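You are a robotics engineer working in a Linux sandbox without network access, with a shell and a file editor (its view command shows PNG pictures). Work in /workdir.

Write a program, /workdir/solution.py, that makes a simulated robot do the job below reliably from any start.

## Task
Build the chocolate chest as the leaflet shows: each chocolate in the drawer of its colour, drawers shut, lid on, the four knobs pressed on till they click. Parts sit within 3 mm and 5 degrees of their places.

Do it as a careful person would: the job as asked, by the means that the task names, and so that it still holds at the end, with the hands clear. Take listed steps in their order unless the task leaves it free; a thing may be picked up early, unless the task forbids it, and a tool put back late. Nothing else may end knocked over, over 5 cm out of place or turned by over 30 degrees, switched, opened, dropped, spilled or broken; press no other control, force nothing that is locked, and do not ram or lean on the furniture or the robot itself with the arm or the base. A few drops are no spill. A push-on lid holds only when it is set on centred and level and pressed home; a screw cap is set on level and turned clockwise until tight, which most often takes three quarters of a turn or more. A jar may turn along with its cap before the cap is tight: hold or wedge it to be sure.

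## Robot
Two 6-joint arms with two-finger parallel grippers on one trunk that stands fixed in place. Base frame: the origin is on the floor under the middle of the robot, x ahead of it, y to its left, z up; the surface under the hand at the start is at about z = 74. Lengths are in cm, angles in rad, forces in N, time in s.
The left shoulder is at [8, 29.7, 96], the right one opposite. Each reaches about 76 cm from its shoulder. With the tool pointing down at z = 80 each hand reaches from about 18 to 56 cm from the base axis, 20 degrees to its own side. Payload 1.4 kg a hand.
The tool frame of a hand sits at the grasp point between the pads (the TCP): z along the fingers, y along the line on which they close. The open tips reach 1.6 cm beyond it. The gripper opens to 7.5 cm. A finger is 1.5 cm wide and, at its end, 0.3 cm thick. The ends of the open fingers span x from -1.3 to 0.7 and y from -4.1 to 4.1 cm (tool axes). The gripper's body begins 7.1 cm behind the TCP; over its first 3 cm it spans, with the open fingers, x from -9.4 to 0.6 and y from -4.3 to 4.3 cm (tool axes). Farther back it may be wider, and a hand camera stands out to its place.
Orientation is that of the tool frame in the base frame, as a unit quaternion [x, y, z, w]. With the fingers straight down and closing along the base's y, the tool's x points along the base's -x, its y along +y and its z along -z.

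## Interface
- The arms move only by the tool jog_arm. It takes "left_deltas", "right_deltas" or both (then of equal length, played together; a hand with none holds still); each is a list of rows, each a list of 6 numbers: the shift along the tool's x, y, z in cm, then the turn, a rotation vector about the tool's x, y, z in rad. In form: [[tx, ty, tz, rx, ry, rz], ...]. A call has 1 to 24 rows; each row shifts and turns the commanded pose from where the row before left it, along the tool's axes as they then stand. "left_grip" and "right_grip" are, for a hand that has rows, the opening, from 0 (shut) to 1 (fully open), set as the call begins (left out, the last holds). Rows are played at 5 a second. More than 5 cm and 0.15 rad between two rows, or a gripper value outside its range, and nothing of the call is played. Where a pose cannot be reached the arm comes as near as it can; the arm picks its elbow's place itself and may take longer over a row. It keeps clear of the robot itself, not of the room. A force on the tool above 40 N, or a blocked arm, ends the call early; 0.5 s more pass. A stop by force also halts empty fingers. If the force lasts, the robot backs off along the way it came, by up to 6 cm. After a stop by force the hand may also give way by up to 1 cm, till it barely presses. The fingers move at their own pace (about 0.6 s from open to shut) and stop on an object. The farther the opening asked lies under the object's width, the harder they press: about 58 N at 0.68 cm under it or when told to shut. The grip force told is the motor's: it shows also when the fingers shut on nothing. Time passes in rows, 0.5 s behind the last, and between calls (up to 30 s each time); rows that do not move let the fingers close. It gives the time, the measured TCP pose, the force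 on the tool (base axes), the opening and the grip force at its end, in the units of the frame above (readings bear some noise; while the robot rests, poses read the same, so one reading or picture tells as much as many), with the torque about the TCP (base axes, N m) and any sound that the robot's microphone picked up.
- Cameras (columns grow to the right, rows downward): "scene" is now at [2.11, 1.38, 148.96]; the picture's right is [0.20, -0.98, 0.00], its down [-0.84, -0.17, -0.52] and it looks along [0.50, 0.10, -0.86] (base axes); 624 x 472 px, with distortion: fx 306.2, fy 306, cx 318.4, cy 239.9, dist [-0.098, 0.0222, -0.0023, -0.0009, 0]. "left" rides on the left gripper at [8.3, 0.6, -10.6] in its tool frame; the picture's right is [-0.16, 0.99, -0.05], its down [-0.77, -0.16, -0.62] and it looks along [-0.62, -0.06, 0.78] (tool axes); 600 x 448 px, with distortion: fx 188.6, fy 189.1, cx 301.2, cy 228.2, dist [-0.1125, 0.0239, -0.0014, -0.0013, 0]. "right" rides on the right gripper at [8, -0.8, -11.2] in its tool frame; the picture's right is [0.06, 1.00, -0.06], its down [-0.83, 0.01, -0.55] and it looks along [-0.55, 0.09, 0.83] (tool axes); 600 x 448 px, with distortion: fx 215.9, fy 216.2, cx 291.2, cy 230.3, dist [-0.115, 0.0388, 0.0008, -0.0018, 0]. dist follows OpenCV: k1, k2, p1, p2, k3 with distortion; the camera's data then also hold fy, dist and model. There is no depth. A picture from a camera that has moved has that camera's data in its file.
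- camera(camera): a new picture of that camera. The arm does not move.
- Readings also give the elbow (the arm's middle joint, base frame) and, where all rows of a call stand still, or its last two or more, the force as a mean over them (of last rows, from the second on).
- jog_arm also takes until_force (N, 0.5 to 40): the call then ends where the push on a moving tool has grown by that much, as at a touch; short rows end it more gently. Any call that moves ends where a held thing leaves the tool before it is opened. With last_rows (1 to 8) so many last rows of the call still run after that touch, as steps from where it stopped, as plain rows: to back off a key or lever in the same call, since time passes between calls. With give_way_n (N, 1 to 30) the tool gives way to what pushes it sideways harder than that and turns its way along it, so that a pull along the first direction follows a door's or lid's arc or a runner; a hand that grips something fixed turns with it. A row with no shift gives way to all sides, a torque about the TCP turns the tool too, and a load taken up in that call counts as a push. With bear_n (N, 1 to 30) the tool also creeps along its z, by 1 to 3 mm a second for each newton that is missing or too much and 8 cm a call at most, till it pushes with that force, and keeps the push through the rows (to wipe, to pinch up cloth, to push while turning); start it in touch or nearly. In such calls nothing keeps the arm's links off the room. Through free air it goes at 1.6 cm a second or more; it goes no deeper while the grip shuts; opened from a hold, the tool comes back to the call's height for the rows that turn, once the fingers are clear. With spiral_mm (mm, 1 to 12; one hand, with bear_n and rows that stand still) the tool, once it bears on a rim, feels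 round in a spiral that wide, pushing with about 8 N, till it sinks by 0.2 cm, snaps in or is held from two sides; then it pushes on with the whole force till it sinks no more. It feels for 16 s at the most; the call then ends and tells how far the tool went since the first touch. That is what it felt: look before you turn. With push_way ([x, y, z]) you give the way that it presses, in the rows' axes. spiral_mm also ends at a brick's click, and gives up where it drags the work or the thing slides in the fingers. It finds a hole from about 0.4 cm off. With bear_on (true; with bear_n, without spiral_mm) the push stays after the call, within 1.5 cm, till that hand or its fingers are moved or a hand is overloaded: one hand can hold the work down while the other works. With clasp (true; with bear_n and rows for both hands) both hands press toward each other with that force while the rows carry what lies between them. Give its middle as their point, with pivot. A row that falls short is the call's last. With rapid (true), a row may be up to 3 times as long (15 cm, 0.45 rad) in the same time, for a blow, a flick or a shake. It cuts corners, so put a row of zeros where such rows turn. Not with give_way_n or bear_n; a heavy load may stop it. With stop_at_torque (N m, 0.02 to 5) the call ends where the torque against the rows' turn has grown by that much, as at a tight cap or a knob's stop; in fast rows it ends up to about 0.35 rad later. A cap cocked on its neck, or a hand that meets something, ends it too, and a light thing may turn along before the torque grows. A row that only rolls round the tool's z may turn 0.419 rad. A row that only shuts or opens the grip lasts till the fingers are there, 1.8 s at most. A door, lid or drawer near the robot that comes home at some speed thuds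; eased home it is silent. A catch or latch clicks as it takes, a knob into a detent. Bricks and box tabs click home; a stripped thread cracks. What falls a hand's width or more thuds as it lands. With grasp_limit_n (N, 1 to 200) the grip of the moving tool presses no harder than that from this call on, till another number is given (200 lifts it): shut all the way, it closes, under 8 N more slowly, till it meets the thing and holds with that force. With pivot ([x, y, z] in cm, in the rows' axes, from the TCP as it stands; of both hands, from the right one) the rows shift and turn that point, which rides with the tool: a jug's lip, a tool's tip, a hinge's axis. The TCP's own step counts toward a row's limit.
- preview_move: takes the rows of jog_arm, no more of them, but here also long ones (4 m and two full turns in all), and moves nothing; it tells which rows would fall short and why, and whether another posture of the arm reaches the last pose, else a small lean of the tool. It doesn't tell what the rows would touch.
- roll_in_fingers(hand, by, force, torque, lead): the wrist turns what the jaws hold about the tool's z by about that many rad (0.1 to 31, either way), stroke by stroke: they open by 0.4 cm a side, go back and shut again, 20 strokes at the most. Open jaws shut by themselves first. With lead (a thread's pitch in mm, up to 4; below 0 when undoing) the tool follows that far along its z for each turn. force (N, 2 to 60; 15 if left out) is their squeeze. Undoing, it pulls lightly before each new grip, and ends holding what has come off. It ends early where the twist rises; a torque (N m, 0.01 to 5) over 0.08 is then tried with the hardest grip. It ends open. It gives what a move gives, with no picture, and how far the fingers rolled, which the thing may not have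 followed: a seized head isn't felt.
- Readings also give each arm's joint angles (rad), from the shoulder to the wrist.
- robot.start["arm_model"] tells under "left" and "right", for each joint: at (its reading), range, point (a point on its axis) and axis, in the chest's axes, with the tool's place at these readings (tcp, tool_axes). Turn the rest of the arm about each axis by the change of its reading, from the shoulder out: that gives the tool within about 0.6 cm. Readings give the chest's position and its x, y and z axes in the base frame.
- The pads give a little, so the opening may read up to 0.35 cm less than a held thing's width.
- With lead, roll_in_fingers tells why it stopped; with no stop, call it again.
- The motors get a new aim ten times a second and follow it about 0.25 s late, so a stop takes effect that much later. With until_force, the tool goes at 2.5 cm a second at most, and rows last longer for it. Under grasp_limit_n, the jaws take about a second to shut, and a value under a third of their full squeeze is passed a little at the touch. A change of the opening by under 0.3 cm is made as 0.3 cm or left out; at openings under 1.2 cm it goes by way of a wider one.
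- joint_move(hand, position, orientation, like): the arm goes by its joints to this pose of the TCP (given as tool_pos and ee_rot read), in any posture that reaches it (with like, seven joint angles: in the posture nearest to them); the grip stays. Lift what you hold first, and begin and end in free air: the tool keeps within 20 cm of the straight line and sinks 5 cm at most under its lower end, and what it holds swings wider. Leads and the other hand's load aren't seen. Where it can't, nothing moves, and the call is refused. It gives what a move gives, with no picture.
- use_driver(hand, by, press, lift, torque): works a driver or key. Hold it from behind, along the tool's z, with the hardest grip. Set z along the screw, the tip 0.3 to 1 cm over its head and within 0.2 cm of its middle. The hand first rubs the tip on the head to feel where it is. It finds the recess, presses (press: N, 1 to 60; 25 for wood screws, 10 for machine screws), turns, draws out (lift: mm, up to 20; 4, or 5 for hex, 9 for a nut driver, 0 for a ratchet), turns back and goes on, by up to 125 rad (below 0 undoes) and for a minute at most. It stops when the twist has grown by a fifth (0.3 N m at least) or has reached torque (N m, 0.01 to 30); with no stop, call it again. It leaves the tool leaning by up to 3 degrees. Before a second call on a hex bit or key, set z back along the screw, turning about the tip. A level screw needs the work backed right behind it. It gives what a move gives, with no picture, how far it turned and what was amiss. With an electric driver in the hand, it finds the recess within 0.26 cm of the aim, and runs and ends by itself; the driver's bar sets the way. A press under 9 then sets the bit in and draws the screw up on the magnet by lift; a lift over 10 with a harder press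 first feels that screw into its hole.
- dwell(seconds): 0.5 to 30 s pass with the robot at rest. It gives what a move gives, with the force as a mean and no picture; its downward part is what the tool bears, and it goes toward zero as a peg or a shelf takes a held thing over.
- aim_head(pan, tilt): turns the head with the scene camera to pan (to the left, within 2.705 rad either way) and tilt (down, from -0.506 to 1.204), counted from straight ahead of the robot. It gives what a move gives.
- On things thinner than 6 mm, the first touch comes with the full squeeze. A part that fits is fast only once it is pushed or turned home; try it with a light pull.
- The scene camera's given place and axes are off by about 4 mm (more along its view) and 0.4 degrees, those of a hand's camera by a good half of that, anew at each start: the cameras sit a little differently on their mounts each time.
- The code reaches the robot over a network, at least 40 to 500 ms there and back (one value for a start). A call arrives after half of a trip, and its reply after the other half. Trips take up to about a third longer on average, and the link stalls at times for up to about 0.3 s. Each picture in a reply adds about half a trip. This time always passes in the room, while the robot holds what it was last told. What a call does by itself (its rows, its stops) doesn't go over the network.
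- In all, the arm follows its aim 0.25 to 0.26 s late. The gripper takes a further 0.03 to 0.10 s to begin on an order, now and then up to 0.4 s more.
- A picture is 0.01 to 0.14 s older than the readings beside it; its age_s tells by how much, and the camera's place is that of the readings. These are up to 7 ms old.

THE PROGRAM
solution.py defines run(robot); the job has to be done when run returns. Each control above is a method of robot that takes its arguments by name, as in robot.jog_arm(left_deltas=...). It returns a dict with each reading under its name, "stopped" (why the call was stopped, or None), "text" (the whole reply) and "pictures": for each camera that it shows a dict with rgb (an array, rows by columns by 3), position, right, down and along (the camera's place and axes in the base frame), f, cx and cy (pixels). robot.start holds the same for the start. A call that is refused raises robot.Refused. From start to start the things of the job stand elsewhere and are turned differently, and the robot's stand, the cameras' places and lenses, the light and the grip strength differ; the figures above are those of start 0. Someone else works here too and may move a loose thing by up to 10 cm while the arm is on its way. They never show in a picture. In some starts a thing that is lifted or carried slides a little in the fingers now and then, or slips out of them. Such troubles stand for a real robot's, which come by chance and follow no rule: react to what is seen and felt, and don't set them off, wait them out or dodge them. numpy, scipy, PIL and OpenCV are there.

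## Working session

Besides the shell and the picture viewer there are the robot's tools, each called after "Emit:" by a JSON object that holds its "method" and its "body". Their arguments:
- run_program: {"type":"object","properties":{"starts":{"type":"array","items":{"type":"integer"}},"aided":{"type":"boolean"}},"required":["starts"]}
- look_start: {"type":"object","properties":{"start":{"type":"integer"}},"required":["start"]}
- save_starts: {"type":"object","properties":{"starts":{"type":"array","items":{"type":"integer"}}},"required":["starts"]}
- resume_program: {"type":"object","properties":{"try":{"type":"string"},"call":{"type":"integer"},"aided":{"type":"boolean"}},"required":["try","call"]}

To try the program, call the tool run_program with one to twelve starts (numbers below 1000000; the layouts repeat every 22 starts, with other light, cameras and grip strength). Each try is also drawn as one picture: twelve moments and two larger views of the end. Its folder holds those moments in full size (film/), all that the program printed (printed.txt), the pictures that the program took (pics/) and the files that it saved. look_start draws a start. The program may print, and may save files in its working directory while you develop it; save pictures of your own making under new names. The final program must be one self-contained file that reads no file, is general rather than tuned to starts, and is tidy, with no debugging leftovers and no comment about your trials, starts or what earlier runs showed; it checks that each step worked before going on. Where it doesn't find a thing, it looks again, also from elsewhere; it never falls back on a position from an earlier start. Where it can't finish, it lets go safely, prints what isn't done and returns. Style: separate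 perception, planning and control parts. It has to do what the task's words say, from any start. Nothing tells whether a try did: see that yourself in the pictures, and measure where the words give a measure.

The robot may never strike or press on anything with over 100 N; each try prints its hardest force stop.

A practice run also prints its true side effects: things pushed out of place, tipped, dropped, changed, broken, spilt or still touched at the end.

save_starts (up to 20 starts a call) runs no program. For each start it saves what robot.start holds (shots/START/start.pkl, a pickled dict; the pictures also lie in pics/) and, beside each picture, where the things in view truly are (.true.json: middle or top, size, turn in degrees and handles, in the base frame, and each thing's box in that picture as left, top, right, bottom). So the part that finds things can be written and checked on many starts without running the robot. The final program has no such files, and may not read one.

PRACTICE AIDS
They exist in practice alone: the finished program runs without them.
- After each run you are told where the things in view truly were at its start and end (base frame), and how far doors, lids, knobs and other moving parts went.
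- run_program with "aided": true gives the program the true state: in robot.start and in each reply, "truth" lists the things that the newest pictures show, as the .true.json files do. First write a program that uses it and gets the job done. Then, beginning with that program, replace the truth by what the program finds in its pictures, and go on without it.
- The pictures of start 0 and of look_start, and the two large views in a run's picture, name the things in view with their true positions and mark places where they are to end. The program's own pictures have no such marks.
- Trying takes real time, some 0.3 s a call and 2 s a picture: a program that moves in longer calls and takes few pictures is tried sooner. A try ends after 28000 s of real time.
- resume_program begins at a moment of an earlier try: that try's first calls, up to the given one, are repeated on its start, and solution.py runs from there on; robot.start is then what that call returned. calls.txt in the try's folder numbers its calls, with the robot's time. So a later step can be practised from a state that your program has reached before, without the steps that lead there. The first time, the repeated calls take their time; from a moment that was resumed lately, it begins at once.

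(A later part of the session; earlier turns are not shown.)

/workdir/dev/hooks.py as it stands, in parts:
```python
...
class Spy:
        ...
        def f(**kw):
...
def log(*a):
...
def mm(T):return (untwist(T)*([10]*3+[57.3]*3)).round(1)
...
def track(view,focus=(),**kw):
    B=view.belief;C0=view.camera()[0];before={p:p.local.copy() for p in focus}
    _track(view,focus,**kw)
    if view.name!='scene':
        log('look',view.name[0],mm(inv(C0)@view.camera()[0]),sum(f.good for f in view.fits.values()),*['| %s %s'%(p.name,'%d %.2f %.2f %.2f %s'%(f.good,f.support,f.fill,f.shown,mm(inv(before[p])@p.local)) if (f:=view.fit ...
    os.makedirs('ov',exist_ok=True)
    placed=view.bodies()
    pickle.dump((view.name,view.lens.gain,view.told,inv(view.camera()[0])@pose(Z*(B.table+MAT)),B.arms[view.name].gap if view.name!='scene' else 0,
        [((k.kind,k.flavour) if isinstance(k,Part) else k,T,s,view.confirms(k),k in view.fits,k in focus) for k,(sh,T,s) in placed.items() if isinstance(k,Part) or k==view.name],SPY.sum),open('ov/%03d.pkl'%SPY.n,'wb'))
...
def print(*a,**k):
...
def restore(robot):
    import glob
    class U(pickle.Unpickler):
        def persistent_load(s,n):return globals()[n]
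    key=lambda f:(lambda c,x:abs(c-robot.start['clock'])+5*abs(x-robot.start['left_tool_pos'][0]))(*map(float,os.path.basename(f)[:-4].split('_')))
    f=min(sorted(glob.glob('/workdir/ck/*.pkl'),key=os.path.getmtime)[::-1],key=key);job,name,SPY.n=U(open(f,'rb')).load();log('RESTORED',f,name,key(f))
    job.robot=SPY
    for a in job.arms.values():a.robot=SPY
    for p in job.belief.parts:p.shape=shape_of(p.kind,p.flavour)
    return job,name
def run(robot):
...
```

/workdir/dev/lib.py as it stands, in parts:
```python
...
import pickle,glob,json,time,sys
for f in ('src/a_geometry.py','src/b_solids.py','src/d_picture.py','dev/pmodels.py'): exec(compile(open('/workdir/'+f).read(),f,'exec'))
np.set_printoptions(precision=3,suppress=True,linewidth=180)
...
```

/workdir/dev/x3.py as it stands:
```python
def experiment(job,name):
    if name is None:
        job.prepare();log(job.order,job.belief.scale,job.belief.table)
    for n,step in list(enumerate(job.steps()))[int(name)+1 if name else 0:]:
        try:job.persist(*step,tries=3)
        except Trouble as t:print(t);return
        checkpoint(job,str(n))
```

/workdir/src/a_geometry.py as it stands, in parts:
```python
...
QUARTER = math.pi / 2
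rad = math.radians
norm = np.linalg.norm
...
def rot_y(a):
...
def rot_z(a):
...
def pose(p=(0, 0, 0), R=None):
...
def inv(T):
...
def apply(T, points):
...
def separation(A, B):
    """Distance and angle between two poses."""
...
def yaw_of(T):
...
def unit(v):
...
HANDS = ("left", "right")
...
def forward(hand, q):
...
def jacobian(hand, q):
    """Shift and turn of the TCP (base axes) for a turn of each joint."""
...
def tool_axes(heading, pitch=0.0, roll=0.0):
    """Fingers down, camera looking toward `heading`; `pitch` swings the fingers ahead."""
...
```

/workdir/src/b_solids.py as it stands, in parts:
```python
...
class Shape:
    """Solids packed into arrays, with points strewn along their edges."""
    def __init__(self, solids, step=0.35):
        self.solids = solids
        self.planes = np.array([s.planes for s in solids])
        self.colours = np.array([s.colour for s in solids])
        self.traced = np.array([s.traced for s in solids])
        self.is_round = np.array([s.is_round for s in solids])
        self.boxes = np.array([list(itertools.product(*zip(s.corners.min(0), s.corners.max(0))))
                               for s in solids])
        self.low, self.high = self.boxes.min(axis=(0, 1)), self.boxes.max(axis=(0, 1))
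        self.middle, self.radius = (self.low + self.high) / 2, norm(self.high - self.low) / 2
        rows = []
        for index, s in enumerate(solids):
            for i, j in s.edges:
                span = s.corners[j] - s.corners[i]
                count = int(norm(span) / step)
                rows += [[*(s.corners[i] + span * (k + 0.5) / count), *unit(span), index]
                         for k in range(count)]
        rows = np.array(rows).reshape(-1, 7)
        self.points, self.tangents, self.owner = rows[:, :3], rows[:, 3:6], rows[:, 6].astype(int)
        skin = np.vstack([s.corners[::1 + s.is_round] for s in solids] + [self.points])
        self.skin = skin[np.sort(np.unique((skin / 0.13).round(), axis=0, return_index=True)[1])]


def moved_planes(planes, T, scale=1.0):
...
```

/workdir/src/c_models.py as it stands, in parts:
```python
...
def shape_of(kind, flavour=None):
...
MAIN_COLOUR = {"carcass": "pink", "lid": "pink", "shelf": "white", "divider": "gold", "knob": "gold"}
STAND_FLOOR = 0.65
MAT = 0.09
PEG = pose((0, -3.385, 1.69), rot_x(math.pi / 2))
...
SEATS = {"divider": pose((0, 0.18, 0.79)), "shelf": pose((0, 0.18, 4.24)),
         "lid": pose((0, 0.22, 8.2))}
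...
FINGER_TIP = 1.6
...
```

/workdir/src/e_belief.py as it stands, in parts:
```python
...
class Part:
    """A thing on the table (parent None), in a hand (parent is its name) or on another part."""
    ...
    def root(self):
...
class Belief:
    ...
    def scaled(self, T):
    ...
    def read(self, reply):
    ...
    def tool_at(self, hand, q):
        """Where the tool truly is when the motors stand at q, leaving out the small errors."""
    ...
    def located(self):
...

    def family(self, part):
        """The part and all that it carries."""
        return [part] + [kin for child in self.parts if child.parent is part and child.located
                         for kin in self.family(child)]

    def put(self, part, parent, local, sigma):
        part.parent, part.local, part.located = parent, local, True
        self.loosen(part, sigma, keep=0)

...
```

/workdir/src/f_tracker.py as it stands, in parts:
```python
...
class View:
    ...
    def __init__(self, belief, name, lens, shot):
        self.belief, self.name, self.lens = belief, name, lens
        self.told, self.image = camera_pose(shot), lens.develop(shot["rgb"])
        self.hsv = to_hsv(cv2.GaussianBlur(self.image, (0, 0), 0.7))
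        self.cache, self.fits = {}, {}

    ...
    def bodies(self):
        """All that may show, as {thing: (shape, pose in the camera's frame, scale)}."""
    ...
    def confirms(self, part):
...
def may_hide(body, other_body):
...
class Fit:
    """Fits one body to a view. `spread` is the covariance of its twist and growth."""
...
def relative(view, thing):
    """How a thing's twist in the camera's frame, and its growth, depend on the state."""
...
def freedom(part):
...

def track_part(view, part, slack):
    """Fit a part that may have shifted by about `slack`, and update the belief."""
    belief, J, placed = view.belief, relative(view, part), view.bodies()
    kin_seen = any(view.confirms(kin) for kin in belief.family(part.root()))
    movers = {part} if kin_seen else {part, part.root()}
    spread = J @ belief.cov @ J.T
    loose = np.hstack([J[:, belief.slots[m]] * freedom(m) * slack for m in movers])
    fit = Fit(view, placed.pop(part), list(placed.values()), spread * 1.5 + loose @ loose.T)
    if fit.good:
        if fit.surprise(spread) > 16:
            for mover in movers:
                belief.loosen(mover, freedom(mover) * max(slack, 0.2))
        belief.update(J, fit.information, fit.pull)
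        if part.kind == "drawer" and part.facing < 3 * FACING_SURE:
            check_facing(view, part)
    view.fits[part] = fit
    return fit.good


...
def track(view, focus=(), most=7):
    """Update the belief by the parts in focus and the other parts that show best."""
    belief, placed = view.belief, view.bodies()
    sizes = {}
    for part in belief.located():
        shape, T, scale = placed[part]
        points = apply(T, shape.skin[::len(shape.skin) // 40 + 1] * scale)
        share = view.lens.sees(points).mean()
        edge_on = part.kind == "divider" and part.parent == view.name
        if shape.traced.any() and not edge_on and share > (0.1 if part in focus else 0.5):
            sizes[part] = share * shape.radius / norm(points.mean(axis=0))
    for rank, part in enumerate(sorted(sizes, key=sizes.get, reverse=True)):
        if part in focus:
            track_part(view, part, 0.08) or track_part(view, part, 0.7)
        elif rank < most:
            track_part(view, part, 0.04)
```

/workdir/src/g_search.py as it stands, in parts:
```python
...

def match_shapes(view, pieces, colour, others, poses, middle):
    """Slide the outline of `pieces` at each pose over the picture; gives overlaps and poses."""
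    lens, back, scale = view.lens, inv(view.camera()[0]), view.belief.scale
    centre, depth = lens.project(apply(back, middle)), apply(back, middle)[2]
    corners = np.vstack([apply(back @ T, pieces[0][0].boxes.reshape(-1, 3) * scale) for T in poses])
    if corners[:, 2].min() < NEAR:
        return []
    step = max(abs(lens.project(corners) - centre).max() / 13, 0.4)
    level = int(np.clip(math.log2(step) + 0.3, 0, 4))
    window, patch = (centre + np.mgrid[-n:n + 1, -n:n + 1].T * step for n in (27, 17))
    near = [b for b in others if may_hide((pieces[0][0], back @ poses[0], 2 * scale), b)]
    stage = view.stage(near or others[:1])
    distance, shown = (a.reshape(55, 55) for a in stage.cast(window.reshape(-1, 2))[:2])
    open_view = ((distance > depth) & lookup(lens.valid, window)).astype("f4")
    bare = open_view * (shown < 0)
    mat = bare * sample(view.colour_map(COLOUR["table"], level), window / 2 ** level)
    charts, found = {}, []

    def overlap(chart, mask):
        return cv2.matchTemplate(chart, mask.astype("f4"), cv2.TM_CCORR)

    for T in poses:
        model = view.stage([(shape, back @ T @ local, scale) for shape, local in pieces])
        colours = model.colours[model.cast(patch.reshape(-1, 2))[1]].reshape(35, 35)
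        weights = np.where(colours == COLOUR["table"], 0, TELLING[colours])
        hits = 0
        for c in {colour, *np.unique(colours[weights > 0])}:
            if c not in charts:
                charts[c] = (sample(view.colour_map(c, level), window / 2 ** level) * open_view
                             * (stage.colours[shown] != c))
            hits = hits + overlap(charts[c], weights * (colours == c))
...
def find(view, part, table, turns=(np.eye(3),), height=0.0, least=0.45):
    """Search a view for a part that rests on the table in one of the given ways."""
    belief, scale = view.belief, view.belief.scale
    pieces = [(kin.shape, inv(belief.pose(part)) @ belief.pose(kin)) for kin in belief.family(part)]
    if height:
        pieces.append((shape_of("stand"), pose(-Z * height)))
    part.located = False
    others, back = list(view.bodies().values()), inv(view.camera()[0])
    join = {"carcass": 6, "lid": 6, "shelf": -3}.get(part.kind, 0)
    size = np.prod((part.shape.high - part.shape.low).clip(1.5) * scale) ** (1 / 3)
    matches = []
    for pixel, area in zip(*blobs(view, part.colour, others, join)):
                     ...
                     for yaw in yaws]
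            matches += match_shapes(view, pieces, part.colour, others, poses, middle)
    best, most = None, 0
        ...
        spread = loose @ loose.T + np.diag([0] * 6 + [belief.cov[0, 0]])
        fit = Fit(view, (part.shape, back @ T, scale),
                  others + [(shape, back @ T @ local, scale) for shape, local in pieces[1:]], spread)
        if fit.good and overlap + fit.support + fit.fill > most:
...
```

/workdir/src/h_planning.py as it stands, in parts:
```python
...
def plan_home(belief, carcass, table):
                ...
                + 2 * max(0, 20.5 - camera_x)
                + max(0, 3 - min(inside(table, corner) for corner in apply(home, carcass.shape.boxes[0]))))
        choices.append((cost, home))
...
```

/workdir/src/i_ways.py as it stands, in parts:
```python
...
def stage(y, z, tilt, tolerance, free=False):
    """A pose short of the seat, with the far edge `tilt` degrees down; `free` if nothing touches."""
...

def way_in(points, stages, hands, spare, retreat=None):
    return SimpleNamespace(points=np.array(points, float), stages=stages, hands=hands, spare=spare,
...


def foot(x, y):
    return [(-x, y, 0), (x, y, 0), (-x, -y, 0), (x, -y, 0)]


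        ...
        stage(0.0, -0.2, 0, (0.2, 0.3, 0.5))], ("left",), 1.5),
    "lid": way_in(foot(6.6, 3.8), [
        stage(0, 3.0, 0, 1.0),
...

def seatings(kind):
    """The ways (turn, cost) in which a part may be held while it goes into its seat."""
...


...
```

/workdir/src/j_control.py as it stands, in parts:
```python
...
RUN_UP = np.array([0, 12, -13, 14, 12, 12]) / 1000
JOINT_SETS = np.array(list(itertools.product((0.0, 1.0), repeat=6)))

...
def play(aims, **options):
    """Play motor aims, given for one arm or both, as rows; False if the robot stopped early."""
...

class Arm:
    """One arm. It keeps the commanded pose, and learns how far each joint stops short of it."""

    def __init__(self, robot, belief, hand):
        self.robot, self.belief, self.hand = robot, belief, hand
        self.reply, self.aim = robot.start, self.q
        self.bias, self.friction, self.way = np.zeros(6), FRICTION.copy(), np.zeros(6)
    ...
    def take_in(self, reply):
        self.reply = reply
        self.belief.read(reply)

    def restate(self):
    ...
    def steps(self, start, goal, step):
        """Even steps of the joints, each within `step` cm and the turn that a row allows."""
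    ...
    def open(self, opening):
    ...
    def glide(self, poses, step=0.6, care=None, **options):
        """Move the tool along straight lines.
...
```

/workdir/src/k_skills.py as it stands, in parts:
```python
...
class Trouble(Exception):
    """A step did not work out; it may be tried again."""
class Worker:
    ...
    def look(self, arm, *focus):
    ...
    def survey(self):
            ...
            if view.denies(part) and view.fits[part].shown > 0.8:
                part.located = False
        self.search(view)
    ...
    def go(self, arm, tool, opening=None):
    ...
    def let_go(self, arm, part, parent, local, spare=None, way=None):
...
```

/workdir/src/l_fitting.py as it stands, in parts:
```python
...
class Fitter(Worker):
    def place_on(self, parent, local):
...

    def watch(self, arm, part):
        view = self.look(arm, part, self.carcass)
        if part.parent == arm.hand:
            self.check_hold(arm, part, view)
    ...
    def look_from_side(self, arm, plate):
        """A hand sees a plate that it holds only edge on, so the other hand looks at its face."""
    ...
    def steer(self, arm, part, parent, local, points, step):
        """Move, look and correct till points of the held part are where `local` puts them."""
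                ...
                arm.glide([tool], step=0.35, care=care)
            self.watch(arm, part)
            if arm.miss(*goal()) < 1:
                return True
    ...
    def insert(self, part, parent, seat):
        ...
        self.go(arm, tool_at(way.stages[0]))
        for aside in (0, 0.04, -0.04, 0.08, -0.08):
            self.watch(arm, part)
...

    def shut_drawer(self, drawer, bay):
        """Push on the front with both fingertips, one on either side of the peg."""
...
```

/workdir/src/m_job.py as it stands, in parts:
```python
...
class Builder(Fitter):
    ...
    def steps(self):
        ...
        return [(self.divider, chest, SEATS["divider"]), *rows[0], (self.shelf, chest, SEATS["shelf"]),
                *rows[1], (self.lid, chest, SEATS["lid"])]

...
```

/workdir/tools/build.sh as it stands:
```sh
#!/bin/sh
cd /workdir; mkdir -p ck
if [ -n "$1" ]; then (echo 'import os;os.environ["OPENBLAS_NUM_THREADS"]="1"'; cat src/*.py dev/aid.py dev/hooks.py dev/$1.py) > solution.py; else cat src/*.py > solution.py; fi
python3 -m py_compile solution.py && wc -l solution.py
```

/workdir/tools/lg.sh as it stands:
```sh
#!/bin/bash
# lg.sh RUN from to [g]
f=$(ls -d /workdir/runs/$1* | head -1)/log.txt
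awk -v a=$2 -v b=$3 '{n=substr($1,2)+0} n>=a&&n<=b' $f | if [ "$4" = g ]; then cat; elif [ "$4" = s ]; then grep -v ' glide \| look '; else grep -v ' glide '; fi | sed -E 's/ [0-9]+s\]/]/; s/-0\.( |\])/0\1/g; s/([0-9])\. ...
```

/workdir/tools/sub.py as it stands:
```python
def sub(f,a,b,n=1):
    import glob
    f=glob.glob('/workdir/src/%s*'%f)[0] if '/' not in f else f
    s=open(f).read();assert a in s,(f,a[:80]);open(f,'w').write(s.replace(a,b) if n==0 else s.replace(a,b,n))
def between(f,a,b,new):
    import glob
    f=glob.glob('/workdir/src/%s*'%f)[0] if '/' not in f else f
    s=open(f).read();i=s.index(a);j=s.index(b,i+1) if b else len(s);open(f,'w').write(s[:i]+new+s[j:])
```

View /tmp/ov.png

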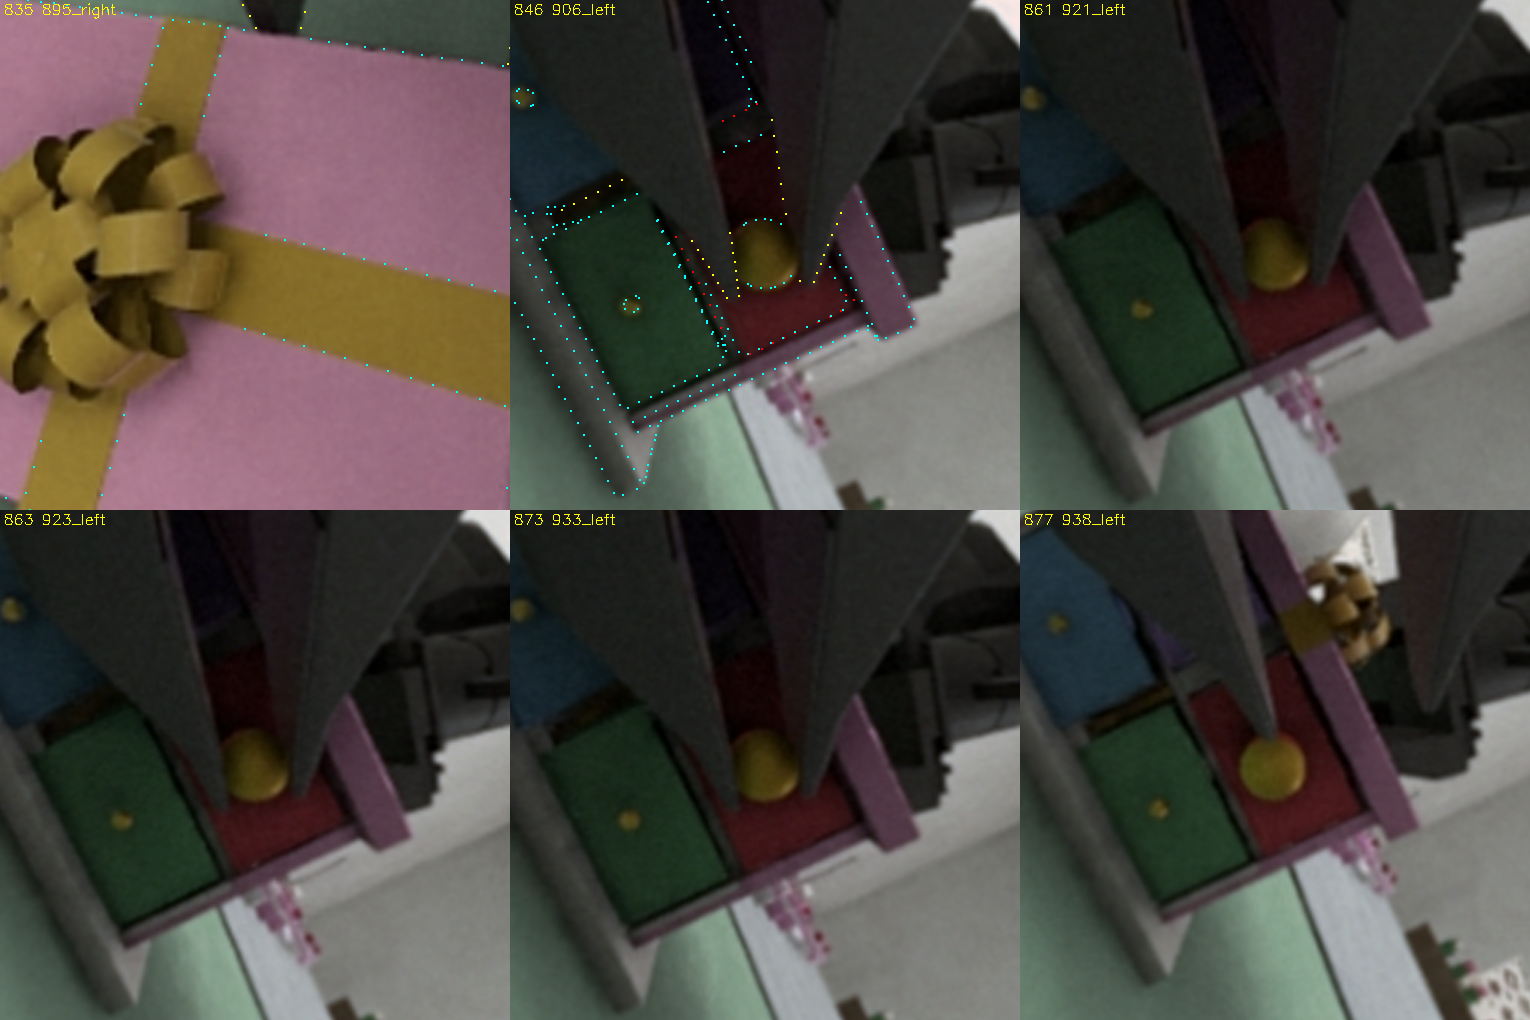

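```bash
cd /workdir && python3 - <<'E'
exec(open('tools/sub.py').read())
# --- faster Shape, joined shapes
between('b_','''        rows = []
''','''        skin =''','''        rows = [np.zeros((0, 7))]
        for index, s in enumerate(solids):
            for i, j in s.edges:
                span = s.corners[j] - s.corners[i]
                count = int(norm(span) / step)
                rows.append(np.tile([*s.corners[i], *unit(span), index], (count, 1)))
                rows[-1][:, :3] += np.outer(np.arange(count) + 0.5, span) / max(count, 1)
        rows = np.vstack(rows)
        self.points, self.tangents, self.owner = rows[:, :3], rows[:, 3:6], rows[:, 6].astype(int)
''')
open('src/b_solids.py','a').write('''

def joined(pieces):
    """One shape made of several, each given with its pose."""
    if len(pieces) == 1:
        return pieces[0][0]
    return Shape([SimpleNamespace(**{**vars(s), "corners": apply(T, s.corners),
                                     "planes": moved_planes(s.planes, T)})
                  for shape, T in pieces for s in shape.solids])
''')
between('e_','''    def family(self''','''    def put(self''','''    def family(self, part, without=()):
        """The part and all that it carries."""
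        return [part] + [kin for child in self.parts
                         if child.parent is part and child.located and child not in without
                         for kin in self.family(child, without)]

    def pieces(self, part, without=()):
        """The shapes of a part's family, and their poses on that part at scale 1."""
        poses = {kin: inv(self.pose(part)) @ self.pose(kin) for kin in self.family(part, without)}
        return [(kin.shape, pose(T[:3, 3] / self.scale, T[:3, :3])) for kin, T in poses.items()]

''')
between('f_','''def track_part(''','''    if fit.good:
        if fit.surprise''','''def track_part(view, part, slack):
    """Fit a part that may have shifted by about `slack`, and update the belief.

    What it carries is fitted along with it, as far as that is not in focus itself.
    """
    belief, J, placed = view.belief, relative(view, part), view.bodies()
    movers = {part} if view.confirms(part.root()) else {part, part.root()}
    spread = J @ belief.cov @ J.T
    loose = np.hstack([J[:, belief.slots[m]] * freedom(m) * slack for m in movers])
    body = joined(belief.pieces(part, view.focus)), *placed[part][1:]
    others = [placed[thing] for thing in placed if thing not in belief.family(part, view.focus)]
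    fit = Fit(view, body, others, spread * 1.5 + loose @ loose.T)
''')
sub('f_','self.cache, self.fits = {}, {}','self.cache, self.fits, self.focus = {}, {}, ()')
sub('f_','''    sizes = {}
    for part in belief.located():
''','''    view.focus, sizes = focus, {}
    for part in belief.located():
''')
sub('f_','''    for rank, part in enumerate(sorted(sizes, key=sizes.get, reverse=True)):
        if part in focus:
            track_part(view, part, 0.08) or track_part(view, part, 0.7)
        elif rank < most:
            track_part(view, part, 0.04)''','''    for rank, part in enumerate(sorted(sizes, key=lambda p: (p.root() is not p, -sizes[p]))):
        if part in focus:
            track_part(view, part, 0.08) or track_part(view, part, 0.7)
        elif rank < most and part.root() is part:
            track_part(view, part, 0.04)''')
# --- search on joined shapes
sub('g_','def match_shapes(view, pieces, colour','def match_shapes(view, shape, colour')
sub('g_','Slide the outline of `pieces` at','Slide the shape at')
sub('g_','pieces[0][0].boxes','shape.boxes');sub('g_','may_hide((pieces[0][0], back','may_hide((shape, back')
sub('g_','view.stage([(shape, back @ T @ local, scale) for shape, local in pieces])','view.stage([(shape, back @ T, scale)])')
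between('g_','''    pieces = [(kin.shape''','''    part.located = False''','''    whole, stand = joined(belief.pieces(part)), [(shape_of("stand"), pose(-Z * height))] * (height > 0)
    sought = joined([(whole, np.eye(4))] + stand)
''')
sub('g_','match_shapes(view, pieces, part','match_shapes(view, sought, part')
sub('g_','''Fit(view, (part.shape, back @ T, scale),
                  others + [(shape, back @ T @ local, scale) for shape, local in pieces[1:]], spread)''','''Fit(view, (whole, back @ T, scale),
                  others + [(shape, back @ T @ local, scale) for shape, local in stand], spread)''')
# --- ways
between('i_','''def way_in(''','''def foot(''','''def way_in(points, stages, hands, spare, retreat=None, doubt=(0.04, 0, 0)):
    """`points` on the part are steered through `stages`; new tries are off by multiples of `doubt`."""
    return SimpleNamespace(points=np.array(points, float), stages=stages, hands=hands, spare=spare,
                           retreat=retreat, doubt=np.array(doubt))


''')
between('i_','''    "lid": way_in''','''def seatings''','''    "lid": way_in(foot(6.6, -3.8)[::-1], [
        stage(0.4, 3.4, 7, 1.0),
        stage(0.4, 1.8, 7, [(0.05, 0.17, 0.17)] * 2 + [(0.07, 0.2, 0.2)] * 2, free=True),
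        stage(0.4, 0.85, 7, (0.15, 0.3, 0.3)),
        stage(-0.2, 0.8, 6, (0.15, 0.3, 0.3)),
        stage(-0.15, -0.25, 0, (0.25, 0.35, 0.55))], HANDS, 2.0, Z),
    "chocolate": way_in([(0, 0, 0)], [
        stage(-0.2, 4.2, 0, 1.0),
        stage(-0.2, 3.4, 0, (0.12, 0.2, 0.4), free=True),
        stage(-0.2, 1.2, 0, (0.07, 0.1, 0.2), free=True),
        stage(-0.2, 0.45, 0, (0.15, 0.25, 0.35)),
        stage(0.15, 0.2, 0, (0.2, 0.5, 0.25))], HANDS, 0.45, Z, (0.04, 0.08, 0)),
    "knob": way_in([(0, 0, 0), (0, 0, 1.8)], [
        stage(1.8, 2.2, 0, 1.0),
        stage(0, 0.85, 0, [(0.04, 0.15, 0.05), (0.08, 0.2, 0.09)], free=True),
        stage(0, -0.1, 0, (0.2, 0.4, 0.25))], ("left",), 1.5, None, (0.02, 0.06, 0)),
}


''')
sub('i_','foot(6.6, -3.8)[::-1]','foot(6.6, 3.8)')
# --- control: force feed-forward and sounds
sub('j_','''JOINT_SETS =''','''STIFFNESS = np.array([80, 80, 80, 10, 10, 10]) * 100
JOINT_SETS =''')
sub('j_','self.reply, self.aim = robot.start, self.q','self.reply, self.aim, self.clicks = robot.start, self.q, 0')
sub('j_','''        self.belief.read(reply)
''','''        self.clicks += any(line.startswith("heard") and ("snap" in line or "click" in line)
                           for line in reply["text"].splitlines())
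        self.belief.read(reply)
''')
sub('j_','''class Arm:''','''def clasp(rest, forces):
    """Let arms push with given forces, without leaving their `rest` postures."""
    goals = {arm: q + jacobian(arm.hand, q)[:3].T @ forces[arm] / STIFFNESS for arm, q in rest.items()}
    count = max(len(arm.steps(arm.aim, goal, 0.8)) for arm, goal in goals.items())
    return play({arm: [*np.linspace(arm.aim, goal, min(count, 22) + 1)[1:], goal]
                 for arm, goal in goals.items()})


class Arm:''')
between('l_','''    def watch(''','''        if part.parent == arm''','''    def watch(self, arm, part, *others):
        view = self.look(arm, part, *others, self.carcass)
''')
sub('l_','''            self.watch(arm, part)
            if arm.miss''','''            self.watch(arm, part, parent)
            if arm.miss''')
between('l_','''        for aside in (0, 0.04''','''    def shut_drawer''','''        for step_aside in (0, 1, -1, 2, -2):
            self.watch(arm, part, parent)
            if part is self.divider:
                self.look_from_side(arm, part)
            if part.kind == "knob":
                self.back_chest(parent)
            aim, arm.clicks = seat @ pose(way.doubt * step_aside), 0
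            if all(self.steer(arm, part, parent, aim @ step.offset @ turn, points, step)
                   for step in way.stages[1:]) or arm.clicks:
                if part.kind != "knob" or self.press_home(arm):
                    break
            arm.glide([tool_at(step) for step in way.stages[1::-1]])
        else:
            raise Trouble(f"the {part.name} does not go in")
        short = inv(self.place_on(parent, seat)) @ belief.pose(part)
        rest = pose(short[:3, 3] * (0, part.kind == "drawer", 0), rot_z(yaw_of(turn)))
        self.let_go(arm, part, parent, belief.scaled(seat) @ rest, way.spare, way.retreat)
        self.watch(arm, part, parent)

    def back_chest(self, drawer):
        """Set the right hand's fingertips against the back wall, behind a drawer's peg."""
        arm, (x, _, z) = self.arms["right"], apply(drawer.local, PEG[:3, 3] * self.belief.scale)
        axes = rot_y(rad(15)) @ tool_axes(QUARTER, rad(-25))

        def tool(gap):
            tips = pose((x, BACK_WALL * self.belief.scale + gap, z), axes)
            return self.belief.pose(self.carcass) @ tips @ pose((-0.6, 0, -FINGER_TIP))

        if separation(arm.tool, tool(0))[0] > 1.5:
            self.go(arm, tool(1.5), 4.5)
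        self.look(arm, self.carcass)
        arm.glide([tool(-0.05)], step=0.4)
        self.look(arm, self.carcass)

    def press_home(self, arm):
        """Press the knob against the backing hand, ever harder till it clicks."""
        backer, push = self.arms["right"], self.belief.pose(self.carcass)[:3, 1]
        rest = {arm: arm.q, backer: backer.q}
        for force in (4, 7, 10, 14, 18, 23, 29):
            if arm.clicks or not clasp(rest, {arm: push * force, backer: -push * force}):
                break
        clasp(rest, dict.fromkeys(rest, np.zeros(3)))
        return arm.clicks > 0

''')
sub('c_','STAND_FLOOR = 0.65','BACK_WALL = 3.83\nSTAND_FLOOR = 0.65')
sub('m_','''*rows[1], (self.lid, chest, SEATS["lid"])]''','''*rows[1], (self.lid, chest, SEATS["lid"]),
                *[(knob, self.drawers[self.order[bay]], PEG) for knob, bay in zip(self.knobs, (1, 0, 3, 2))]]''')
open('dev/hooks.py','a').write('''_clasp=clasp
def clasp(rest,forces):
    r=_clasp(rest,forces);log('CLASP',norm(list(forces.values())[0]),r,[a.clicks for a in rest],*[mm(inv(forward(a.hand,q))@forward(a.hand,a.q)) for a,q in rest.items()]);return r
''')
E
cat > dev/x10.py <<'E'
_let=Worker.let_go
def _lg(s,arm,part,parent,*a):
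    if parent is s.carcass and part is s.lid:
        rest={arm:arm.q}
        for F in (8,16,25,0):clasp(rest,{arm:-Z*F})
    _let(s,arm,part,parent,*a)
Worker.let_go=_lg
E
cat dev/x3.py >> dev/x10.py; tools/build.sh x10
```

```text
2519 solution.py
```

Emit:
{"method": "resume_program", "body": {"try": "028_start2", "call": 492, "aided": true}}

```text
start 2: the program ran to its end; ended at 638 s after 1 calls; force stops 0; side effects: none; picture: runs/036_start2/film.png
truly, at the start (base frame, cm): chest carcass middle [49.2, 29.1, 77.5], turned -82.0 degrees; gold divider middle [45.5, 61.9, 75.5], turned 13.0 degrees; white shelf insert middle [20.1, 56.0, 75.1], turned 124.0 degrees; gold bow lid middle [40.7, 4.4, 74.8], turned -176.0 degrees; blue paper drawer middle [60.0, 43.4, 74.8], turned -105.0 degrees; blue foil chocolate middle [61.0, 27.8, 74.3], turned -60.0 degrees; green paper drawer middle [40.9, 38.6, 74.8], turned 116.0 degrees; green foil chocolate middle [53.7, -16.6, 74.3], turned 156.0 degrees; purple paper drawer middle [54.7, 51.8, 74.8], turned -101.0 degrees; purple foil chocolate middle [55.0, -1.6, 74.3], turned 27.0 degrees; red paper drawer middle [34.5, 46.2, 74.8], turned 58.0 degrees; red foil chocolate middle [57.3, 13.8, 74.3], turned 149.0 degrees; gold drawer knob middle [40.1, 31.7, 74.1], turned -40.0 degrees; gold drawer knob middle [62.0, -0.7, 74.1], turned 135.0 degrees; gold drawer knob middle [58.3, 33.5, 74.1], turned 172.0 degrees; gold drawer knob middle [54.3, -11.4, 74.1], turned 109.0 degrees
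truly, at the end (base frame, cm): chest carcass middle [41.7, -1.8, 77.5], turned -133.0 degrees; gold divider middle [41.9, -2.0, 75.7], turned -133.0 degrees; white shelf insert middle [41.9, -2.0, 79.1], turned 47.0 degrees; gold bow lid middle [32.1, 22.2, 74.8], turned 180.0 degrees; blue paper drawer middle [43.3, 0.6, 75.6], turned -133.0 degrees; blue foil chocolate middle [43.7, 0.4, 75.4], turned -30.0 degrees; green paper drawer middle [39.6, -3.8, 75.6], turned -133.0 degrees; green foil chocolate middle [39.8, -4.0, 75.4], turned 168.0 degrees; purple paper drawer middle [43.6, 0.4, 79.2], turned -133.0 degrees; purple foil chocolate middle [55.0, -1.6, 74.3], turned 27.0 degrees; red paper drawer middle [39.7, -3.8, 79.2], turned -133.0 degrees; red foil chocolate middle [57.3, 13.8, 74.3], turned 149.0 degrees; gold drawer knob middle [40.1, 31.7, 74.1], turned -40.0 degrees; gold drawer knob middle [62.0, -0.7, 74.1], turned 135.0 degrees; gold drawer knob middle [58.3, 33.5, 74.1], turned 172.0 degrees; gold drawer knob middle [54.3, -11.4, 74.1], turned 109.0 degrees
el(q, opening)
    ~~~~~~~~~~^^^^^^^^^^^^
  File "solution.py", line 1842, in travel
    self.restate()
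    ~~~~~~~~~~~~^^
  File "solution.py", line 1793, in restate
    self.take_in(self.robot.joint_move(
    ~~~~~~~~~~~~^^^^^^^^^^^^^^^^^^^^^^^
        hand=self.hand, position=T[:3, 3].tolist(),
        ^^^^^^^^^^^^^^^^^^^^^^^^^^^^^^^^^^^^^^^^^^^
        orientation=Rotation.from_matrix(T[:3, :3]).as_quat().tolist()))
        ^^^^^^^^^^^^^^^^^^^^^^^^^^^^^^^^^^^^^^^^^^^^^^^^^^^^^^^^^^^^^^^^
  File "solution.py", line 1785, in take_in
    self.clicks += any(line.startswith("heard") and ("snap" in line or "click" in line)
    ^^^^^^^^^^^
AttributeError: 'Arm' object has no attribute 'clicks'

cpu 1 calls 493
```

```bash
cd /workdir && python3 - <<'E'
exec(open('tools/sub.py').read())
sub('/workdir/dev/hooks.py',"    for p in job.belief.parts:p.shape=shape_of(p.kind,p.flavour)\n","    for p in job.belief.parts:p.shape=shape_of(p.kind,p.flavour);[p.__dict__.setdefault(k,v) for k,v in vars(Part(p.kind,p.flavour)).items()]\n    for a in job.arms.values():a.clicks=0\n")
sub('/workdir/dev/hooks.py',"else 'unseen') for p in focus])","else 'unseen') for p in dict.fromkeys(focus)])")
E
tools/build.sh x10
```

```text
2520 solution.py
```

Emit:
{"method": "resume_program", "body": {"try": "028_start2", "call": 492, "aided": true}}

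```text
start 2: the program ran to its end; ended at 1137 s after 363 calls; force stops 0; side effects: none; picture: runs/037_start2/film.png
truly, at the start (base frame, cm): chest carcass middle [49.2, 29.1, 77.5], turned -82.0 degrees; gold divider middle [45.5, 61.9, 75.5], turned 13.0 degrees; white shelf insert middle [20.1, 56.0, 75.1], turned 124.0 degrees; gold bow lid middle [40.7, 4.4, 74.8], turned -176.0 degrees; blue paper drawer middle [60.0, 43.4, 74.8], turned -105.0 degrees; blue foil chocolate middle [61.0, 27.8, 74.3], turned -60.0 degrees; green paper drawer middle [40.9, 38.6, 74.8], turned 116.0 degrees; green foil chocolate middle [53.7, -16.6, 74.3], turned 156.0 degrees; purple paper drawer middle [54.7, 51.8, 74.8], turned -101.0 degrees; purple foil chocolate middle [55.0, -1.6, 74.3], turned 27.0 degrees; red paper drawer middle [34.5, 46.2, 74.8], turned 58.0 degrees; red foil chocolate middle [57.3, 13.8, 74.3], turned 149.0 degrees; gold drawer knob middle [40.1, 31.7, 74.1], turned -40.0 degrees; gold drawer knob middle [62.0, -0.7, 74.1], turned 135.0 degrees; gold drawer knob middle [58.3, 33.5, 74.1], turned 172.0 degrees; gold drawer knob middle [54.3, -11.4, 74.1], turned 109.0 degrees
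truly, at the end (base frame, cm): chest carcass middle [41.6, -1.6, 77.5], turned -133.0 degrees; gold divider middle [41.8, -1.7, 75.7], turned -133.0 degrees; white shelf insert middle [41.8, -1.7, 79.1], turned 48.0 degrees; gold bow lid middle [41.7, -1.6, 82.5], turned -133.0 degrees; blue paper drawer middle [43.5, 0.7, 75.6], turned -132.0 degrees; blue foil chocolate middle [43.8, 0.5, 75.4], turned -29.0 degrees; green paper drawer middle [39.5, -3.6, 75.6], turned -133.0 degrees; green foil chocolate middle [39.7, -3.8, 75.4], turned 169.0 degrees; purple paper drawer middle [43.5, 0.7, 79.2], turned -133.0 degrees; red paper drawer middle [39.6, -3.6, 79.2], turned -133.0 degrees; gold drawer knob middle [36.7, -1.0, 75.6], turned -133.0 degrees; gold drawer knob middle [40.6, 3.3, 75.6], turned 48.0 degrees; gold drawer knob middle [40.7, 3.3, 79.2], turned 47.0 degrees; gold drawer knob middle [36.8, -1.0, 79.2], turned 47.0 degrees; blue card pack middle [85.8, -3.4, 74.9], turned -73.0 degrees
ck8:521 ck9:562 ck10:637 ck11:674 ck12:749 ck13:809 ck14:855 cpu 33 calls 855
```

```bash
cd /workdir && tools/lg.sh 037_start2 500 860 s | grep -v 'gap\|CHECK' | cut -c1-100; python3 - <<'E'
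import cv2
im=cv2.imread('/workdir/runs/037_start2/film.png');print(im.shape)
h=im.shape[0];cv2.imwrite('/tmp/f.png',im[int(h*0.55):])
E
```

```text
[511] STEER red choc [-0.2 3.4] True [0.2 1.3 -1.7] [0.2 1.3 -1.7] F [-1 2 1]
[513] STEER red choc [-0.2 1.2] True [0 0.6 1] [0 0.6 1] F [1 -1 0]
[515] STEER red choc [-0.2 0.45] True [0 1.2 -1.1] [0 1.2 -1.1] F [0 1 0]
[517] STEER red choc [0.15 0.2] True [-0.5 0.1 0.5] [-0.5 0.1 0.5] F [-1 1 0]
[520] INSERTED red choc [0 0 0 0 0 105]
[521] PICK purple choc right round [0 0 1.55] 20 0 at [55 -2] -1
[546] STEER purple choc [-0.2 3.4] True [0.7 0.2 -2.3] [0.7 0.2 -2.3] F [0 0 0]
[552] STEER purple choc [-0.2 1.2] True [0.2 0.6 0] [0.2 0.6 0] F [1 1 0]
[554] STEER purple choc [-0.2 0.45] True [0.9 1.1 -0.3] [0.9 1.1 -0.3] F [0 -1 0]
[558] STEER purple choc [0.15 0.2] True [1.2 -0.7 -0.5] [1.2 -0.7 -0.5] F [0 1 0]
[561] INSERTED purple choc [0 0 0 0 0 60]
[562] PICK lid left round [0 0 2.15] 15 0 at [32 22] 0
[601] STEER lid [0.4 1.8] False [0.3 -1.4 -6.1] [0.1 -1.5 -3.7] F [0 0 0]
[623] STEER lid [0.4 1.8] True [-0.7 0.4 1.4] [-0.1 1.4 2.2] F [0 0 1]
[625] STEER lid [0.4 0.85] True [0.4 1.1 1.5] [0.2 0.8 2.3] F [0 0 0]
[627] STEER lid [-0.2 0.8] True [-0.9 1.7 0.8] [-1.2 1.3 0.9] F [2 -2 1]
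[629] STEER lid [-0.15 -0.25] True [-0.2 1.1 2.8] [-0.3 1 3] F [2 -1 1]
[630] CLASP 8.0 True [0] [2.3 0.5 2.2 -0.2 0.3 -0.1]
[631] CLASP 16.0 True [0] [3.3 0.6 3.6 -0.1 0.4 -0.1]
[632] CLASP 25.0 True [0] [5.1 0 5.2 -0.1 1 0]
[633] CLASP 0.0 True [0] [0.9 0.2 0.5 -0.2 0.2 0]
[636] INSERTED lid [-0.9 -0.9 0.2 -0.1 -0.3 180]
[637] PICK knob left round [0 0 1.65] -40 0 at [40 31] 0
[664] STEER knob [0 0.85] True [-0.1 -0.1 0.5] [-0.1 -0.1 0.5] F [0 0 0]
[666] STEER knob [0 -0.1] True [0.2 -1.5 -1.2] [0.1 -1.5 -1.2] F [-3 0 1]
[667] CLASP 4.0 True [0, 0] [-1.4 0.3 0.1 -0.1 -0.3 0] [1.6 -0.4 0.4 0.2 0.3 0.1]
[668] CLASP 7.0 True [0, 0] [-2 1.7 0.3 -0.2 -0.4 -0.1] [2.7 -0.3 0.5 0.2 0.5 0]
[669] TEXT heard: snap
[669] CLASP 10.0 True [1, 1] [-3.4 2 0.8 -0.3 -0.7 -0.2] [4.1 -0.3 1 0.3 0.7 0.2]
[670] CLASP 0.0 True [1, 1] [-0.8 0.9 0.1 -0.1 -0.2 -0.1] [-0.2 -0.4 0.6 0 0 0.1]
[673] INSERTED knob [0.1 -0.3 0.7 0.2 -0.2 15]
[674] PICK knob right round [0 0 1.65] 45 0 at [62 -1] 0
[692] SETDOWN knob [32 26] 30
[703] PICK knob left round [0 0 1.65] -40 0 at [32 26] 30
[739] STEER knob [0 0.85] True [0.1 0 -0.1] [-0.1 0 0] F [-1 1 0]
[741] STEER knob [0 -0.1] True [0.1 -1.9 -1.3] [0 -1.9 -1.3] F [-1 1 1]
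[742] CLASP 4.0 True [0, 1] [-5 0.4 1.4 0 -0.8 0.2] [2.6 -0.2 -0.6 0.2 0.3 0.2]
[743] CLASP 7.0 True [0, 1] [-5.8 0.4 1.4 0 -1 0.2] [3.8 -0.3 -0.1 0.3 0.6 0.1]
[744] TEXT heard: snap
[744] CLASP 10.0 True [1, 2] [-6.4 0.3 1.7 0 -1.1 0.3] [5.7 0 0.7 0.3 0.8 0]
[745] CLASP 0.0 True [1, 2] [-2.5 0.8 0.9 0 -0.3 0.2] [0.4 1.7 -2.6 -0.2 -0.1 -0.3]
[748] INSERTED knob [-0.2 -0.2 0.5 -0.1 -0.4 75]
[749] PICK knob right round [0 0 1.65] 45 0 at [54 -12] 0
[760] SETDOWN knob [32 26] 30
[771] PICK knob left round [0 0 1.65] -40 0 at [32 26] 29
[800] STEER knob [0 0.85] True [0 0 0.2] [-0.1 0 0] F [0 0 1]
[802] STEER knob [0 -0.1] True [0.1 -2.8 -0.3] [-0.1 -2.8 -0.3] F [-2 2 3]
[803] CLASP 4.0 True [0, 2] [-1.6 0.5 0.2 -0.1 -0.1 0.1] [2.5 -0.6 0.6 0.3 0.5 0]
[804] TEXT heard: snap
[804] CLASP 7.0 True [1, 3] [-3.5 1.5 0.5 -0.1 -0.5 0] [3.3 -0.1 0.8 0.2 0.6 0]
[805] CLASP 0.0 True [1, 3] [-1.7 0.3 0.1 -0.1 -0.2 0] [0 -0.4 0 0 0.1 0.1]
[808] INSERTED knob [-0.1 -0.3 0.4 -0.1 0.1 75]
[809] PICK knob left round [0 0 1.65] -40 0 at [58 33] -1
[845] STEER knob [0 0.85] True [0.1 1.1 -0.5] [0.7 1.1 -0.5] F [-1 0 -1]
[847] STEER knob [0 -0.1] True [0.2 -1.7 -1.3] [0.1 -1.7 -1.3] F [-1 2 2]
[848] CLASP 4.0 True [0, 3] [-1.2 -0.2 0 0 -0.2 0.2] [2.1 -0.5 0.1 0.1 0.3 0.1]
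[849] CLASP 7.0 True [0, 3] [-2.2 0.5 0.1 -0.1 -0.4 0.1] [3.5 0.1 -0.3 0.1 0.5 0.1]
[850] TEXT heard: snap
[850] CLASP 10.0 True [1, 4] [-3.5 -0.2 0.8 0 -0.6 0.2] [4.9 0.6 -0.3 0.1 0.7 0]
[851] CLASP 0.0 True [1, 4] [-0.5 0 -0.1 0 -0.1 0.2] [0.4 0.4 -1.6 -0.1 0 0]
[854] INSERTED knob [-0.3 -0.6 0.5 0.2 -0.3 -30]
(1000, 1280, 3)
```

View /tmp/f.png

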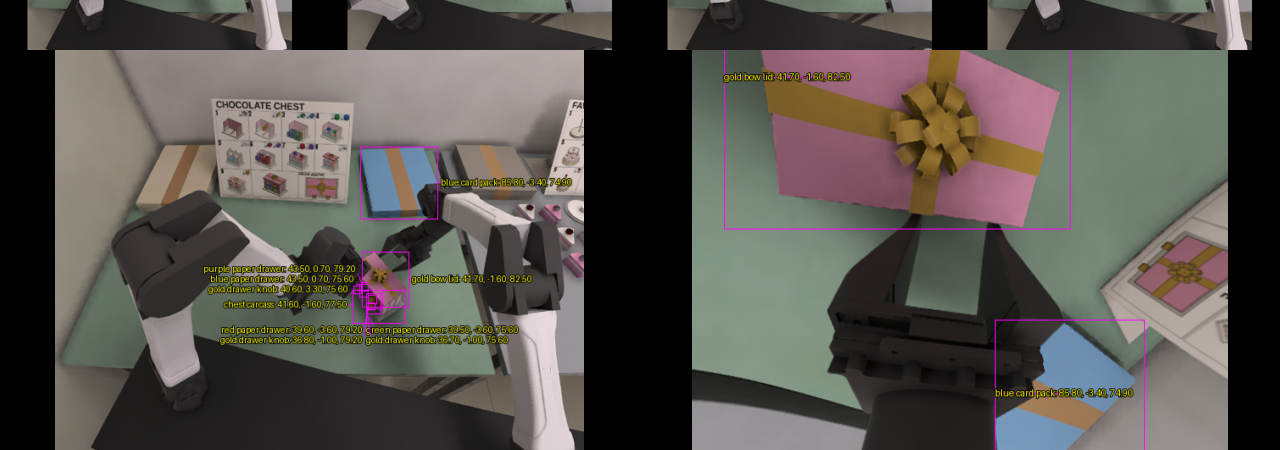

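```bash
cd /workdir && tools/lg.sh 037_start2 580 596 g | cut -c1-170; tools/lg.sh 037_start2 720 740 g | cut -c1-190
```

```text
[581] look l [0 0 -0.3 0.1 -0.1 0.1] 3 | lid 1 0.96 0.90 0.95 [0 0.1 0.1 -0.2 0 0] | carcass 1 0.64 0.84 0.55 [0 0 0 0 0 0]
[582] glide l True left [-3.2 0.4 -5 0.8 -1.1 -0.1] aim-q [-1 5 19 -14 -6 0] way [0 0 1 -1 -1 0] dq [-4 16 -9 13 15 2] q2 -0.82
[583] glide l nudge left [0.7 0.5 2.2 0.8 -0.1 -0.1] aim-q [-1 20 -8 15 1 1] way [0 1 0 1 0 0] dq [-5 5 -20 15 15 3] q2 -0.81
[584] glide l nudge left [3.5 0.6 3.3 0.7 0.5 -0.1] aim-q [1 1 -23 14 -1 1] way [0 0 -1 1 0 0] dq [-4 5 -27 11 13 3] q2 -0.80
[585] glide l nudge left [0.9 0.3 -1.6 0.7 0.1 -0.4] aim-q [0 -1 -5 0 1 5] way [0 0 -1 1 0 1] dq [-3 3 -2 -4 13 -3] q2 -0.83
[586] look l [-0.1 -0.1 -0.1 0 0 0] 4 | lid 1 0.96 0.90 0.95 [0 0.1 0 0 0 0] | carcass 1 0.64 0.81 0.48 [0 0 0 0 0 0]
[587] glide l nudge left [1.3 0.5 1.5 0.6 0.1 -0.4] aim-q [0 1 -16 9 -1 3] way [0 0 -1 1 0 1] dq [-3 5 -17 10 11 -2] q2 -0.81
[588] glide l nudge left [1.4 0.6 2.8 0.6 0.1 -0.4] aim-q [0 2 -25 4 1 -2] way [0 0 -1 0 0 0] dq [-3 6 -23 16 11 -2] q2 -0.81
[589] glide l nudge left [-1.8 0.7 -2.4 0.6 -0.5 -0.4] aim-q [-1 -1 -5 1 1 -2] way [0 0 -1 1 0 0] dq [-4 4 2 2 12 -2] q2 -0.83
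[590] glide l nudge left [-1.4 0.6 -0.6 0.6 -0.5 -0.5] aim-q [0 1 -10 7 1 5] way [0 0 -1 1 0 1] dq [-4 4 -6 9 11 -4] q2 -0.82
[591] look l [0 0 -0.1 0 0 0.1] 4 | lid 1 0.98 0.91 0.95 [0 0 0 0 0 0] | carcass 1 0.69 0.81 0.51 [0 0 0 0 0 0]
[592] glide l nudge left [-2.8 0.7 -2.5 0.5 -0.8 -0.4] aim-q [0 1 1 -4 0 -1] way [0 0 -1 0 0 0] dq [-3 5 1 8 10 -2] q2 -0.83
[593] glide l nudge left [-1.3 0.4 -2.2 0.6 -0.4 -0.5] aim-q [0 0 5 -8 2 5] way [0 0 -1 0 0 1] dq [-3 4 0 3 11 -5] q2 -0.83
[594] glide l nudge left [3.1 0.6 1.1 0.6 0.5 -0.5] aim-q [-1 2 -8 3 0 4] way [0 0 -1 1 0 1] dq [-4 5 -18 3 10 -5] q2 -0.81
[595] glide l nudge left [1.9 0.9 2.6 0.6 0.2 -0.2] aim-q [0 1 -16 10 6 4] way [0 0 -1 1 1 1] dq [-4 6 -23 14 10 2] q2 -0.81
[596] look l [-0.1 0.1 -0.1 0 0 0] 4 | lid 1 0.97 0.91 0.95 [0 0 0 0 0 0] | carcass 1 0.57 0.82 0.46 [0 0 0 0 0 0]
[723] look l [0.1 -0.3 -0.4 0.1 0 0] 3 | knob 1 1.00 1.00 0.93 [-0.1 -0.3 0.2 -0.1 -0.1 -0.1] | blue drawer 1 0.86 0.93 0.81 [0 0 0 0 0 0] | carcass 1 0.75 0.84 0.61 [0 0 0 0 0 0]
[727] look r [-0.7 0.3 -0.2 0 0 -0.1] 1 | carcass 1 0.85 0.94 0.38 [0 0 0 0 0 0]
[728] glide r True left [0.1 0 -0.4 0.4 -0.6 0.1] aim-q [4 -18 8 -7 0 -5] way [1 -1 1 -1 0 -1] dq [-5 5 -1 -1 11 5] q2 -0.57
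[729] look r [-0.1 0.4 -0.2 0 0.1 0] 1 | carcass 1 0.92 0.98 0.53 [0 0 0 0 0 0]
[730] glide l True left [-2.8 0.1 0.4 0.4 -0.4 0.2] aim-q [-4 14 -9 -9 0 -4] way [-1 1 -1 -1 0 -1] dq [0 1 5 0 8 5] q2 0.84
[731] glide l nudge left [0.2 0.2 -0.1 0.4 0.4 0.5] aim-q [-1 1 -1 8 1 7] way [0 0 0 1 0 1] dq [-2 2 6 -16 9 12] q2 0.84
[732] look l [0.1 -0.3 -0.3 0.1 0 0.1] 3 | knob 1 1.00 1.00 0.94 [-0.1 -0.1 0.1 -0.2 0 0] | blue drawer 1 0.97 0.85 0.46 [0 0 0 0 0 0] | carcass 1 0.74 0.81 0.52 [0 0 0 0 0 0]
[733] glide l nudge left [1.9 0 -0.4 0.5 0.8 0.2] aim-q [-1 1 -3 1 0 6] way [0 0 0 1 0 1] dq [-3 1 5 -21 11 8] q2 0.84
[734] glide l nudge left [-1.3 0.4 0.2 0.5 0 0.3] aim-q [-1 1 -3 10 0 1] way [0 0 0 1 0 0] dq [-4 1 5 -8 11 8] q2 0.84
[735] glide l nudge left [-0.9 0.4 0.1 0.5 0.1 0.3] aim-q [-1 1 -2 10 0 1] way [0 0 0 1 0 0] dq [-4 1 5 -10 11 8] q2 0.84
[736] glide l nudge left [0.7 0.2 -0.2 0.4 0.5 0.1] aim-q [1 1 -3 6 -1 8] way [0 0 0 1 0 1] dq [-3 1 5 -17 10 6] q2 0.84
[737] look l [-0.1 -0.1 -0.1 0 -0.1 0] 3 | knob 1 1.00 1.00 0.94 [0 -0.1 0.1 -0.2 0 0] | blue drawer 1 0.88 0.85 0.47 [0 0 0 0 0 0] | carcass 1 0.71 0.80 0.52 [0 0 0 0 0 0]
[738] glide l nudge left [0.1 0.2 -0.1 0.6 0.4 0.5] aim-q [-1 1 -2 5 1 7] way [0 0 0 1 0 1] dq [-4 1 6 -15 13 11] q2 0.84
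[739] look l [0 0 0.1 0 0 0] 3 | knob 1 1.00 1.00 0.94 [0 -0.1 0 -0.1 0 0] | blue drawer 1 0.94 0.87 0.48 [0 0 0 0 0 0] | carcass 1 0.64 0.79 0.52 [0 0 0 0 0 0]
[739] STEER knob [0 0.85] True [0.1 0 -0.1] [-0.1 0 0] F [-1 1 0]
[740] glide l True left [1.9 0.2 -0.6 0.7 0.1 -0.8] aim-q [0 13 -14 -5 0 5] way [0 1 -1 0 0 1] dq [-8 -2 -4 4 18 -8] q2 0.81
```

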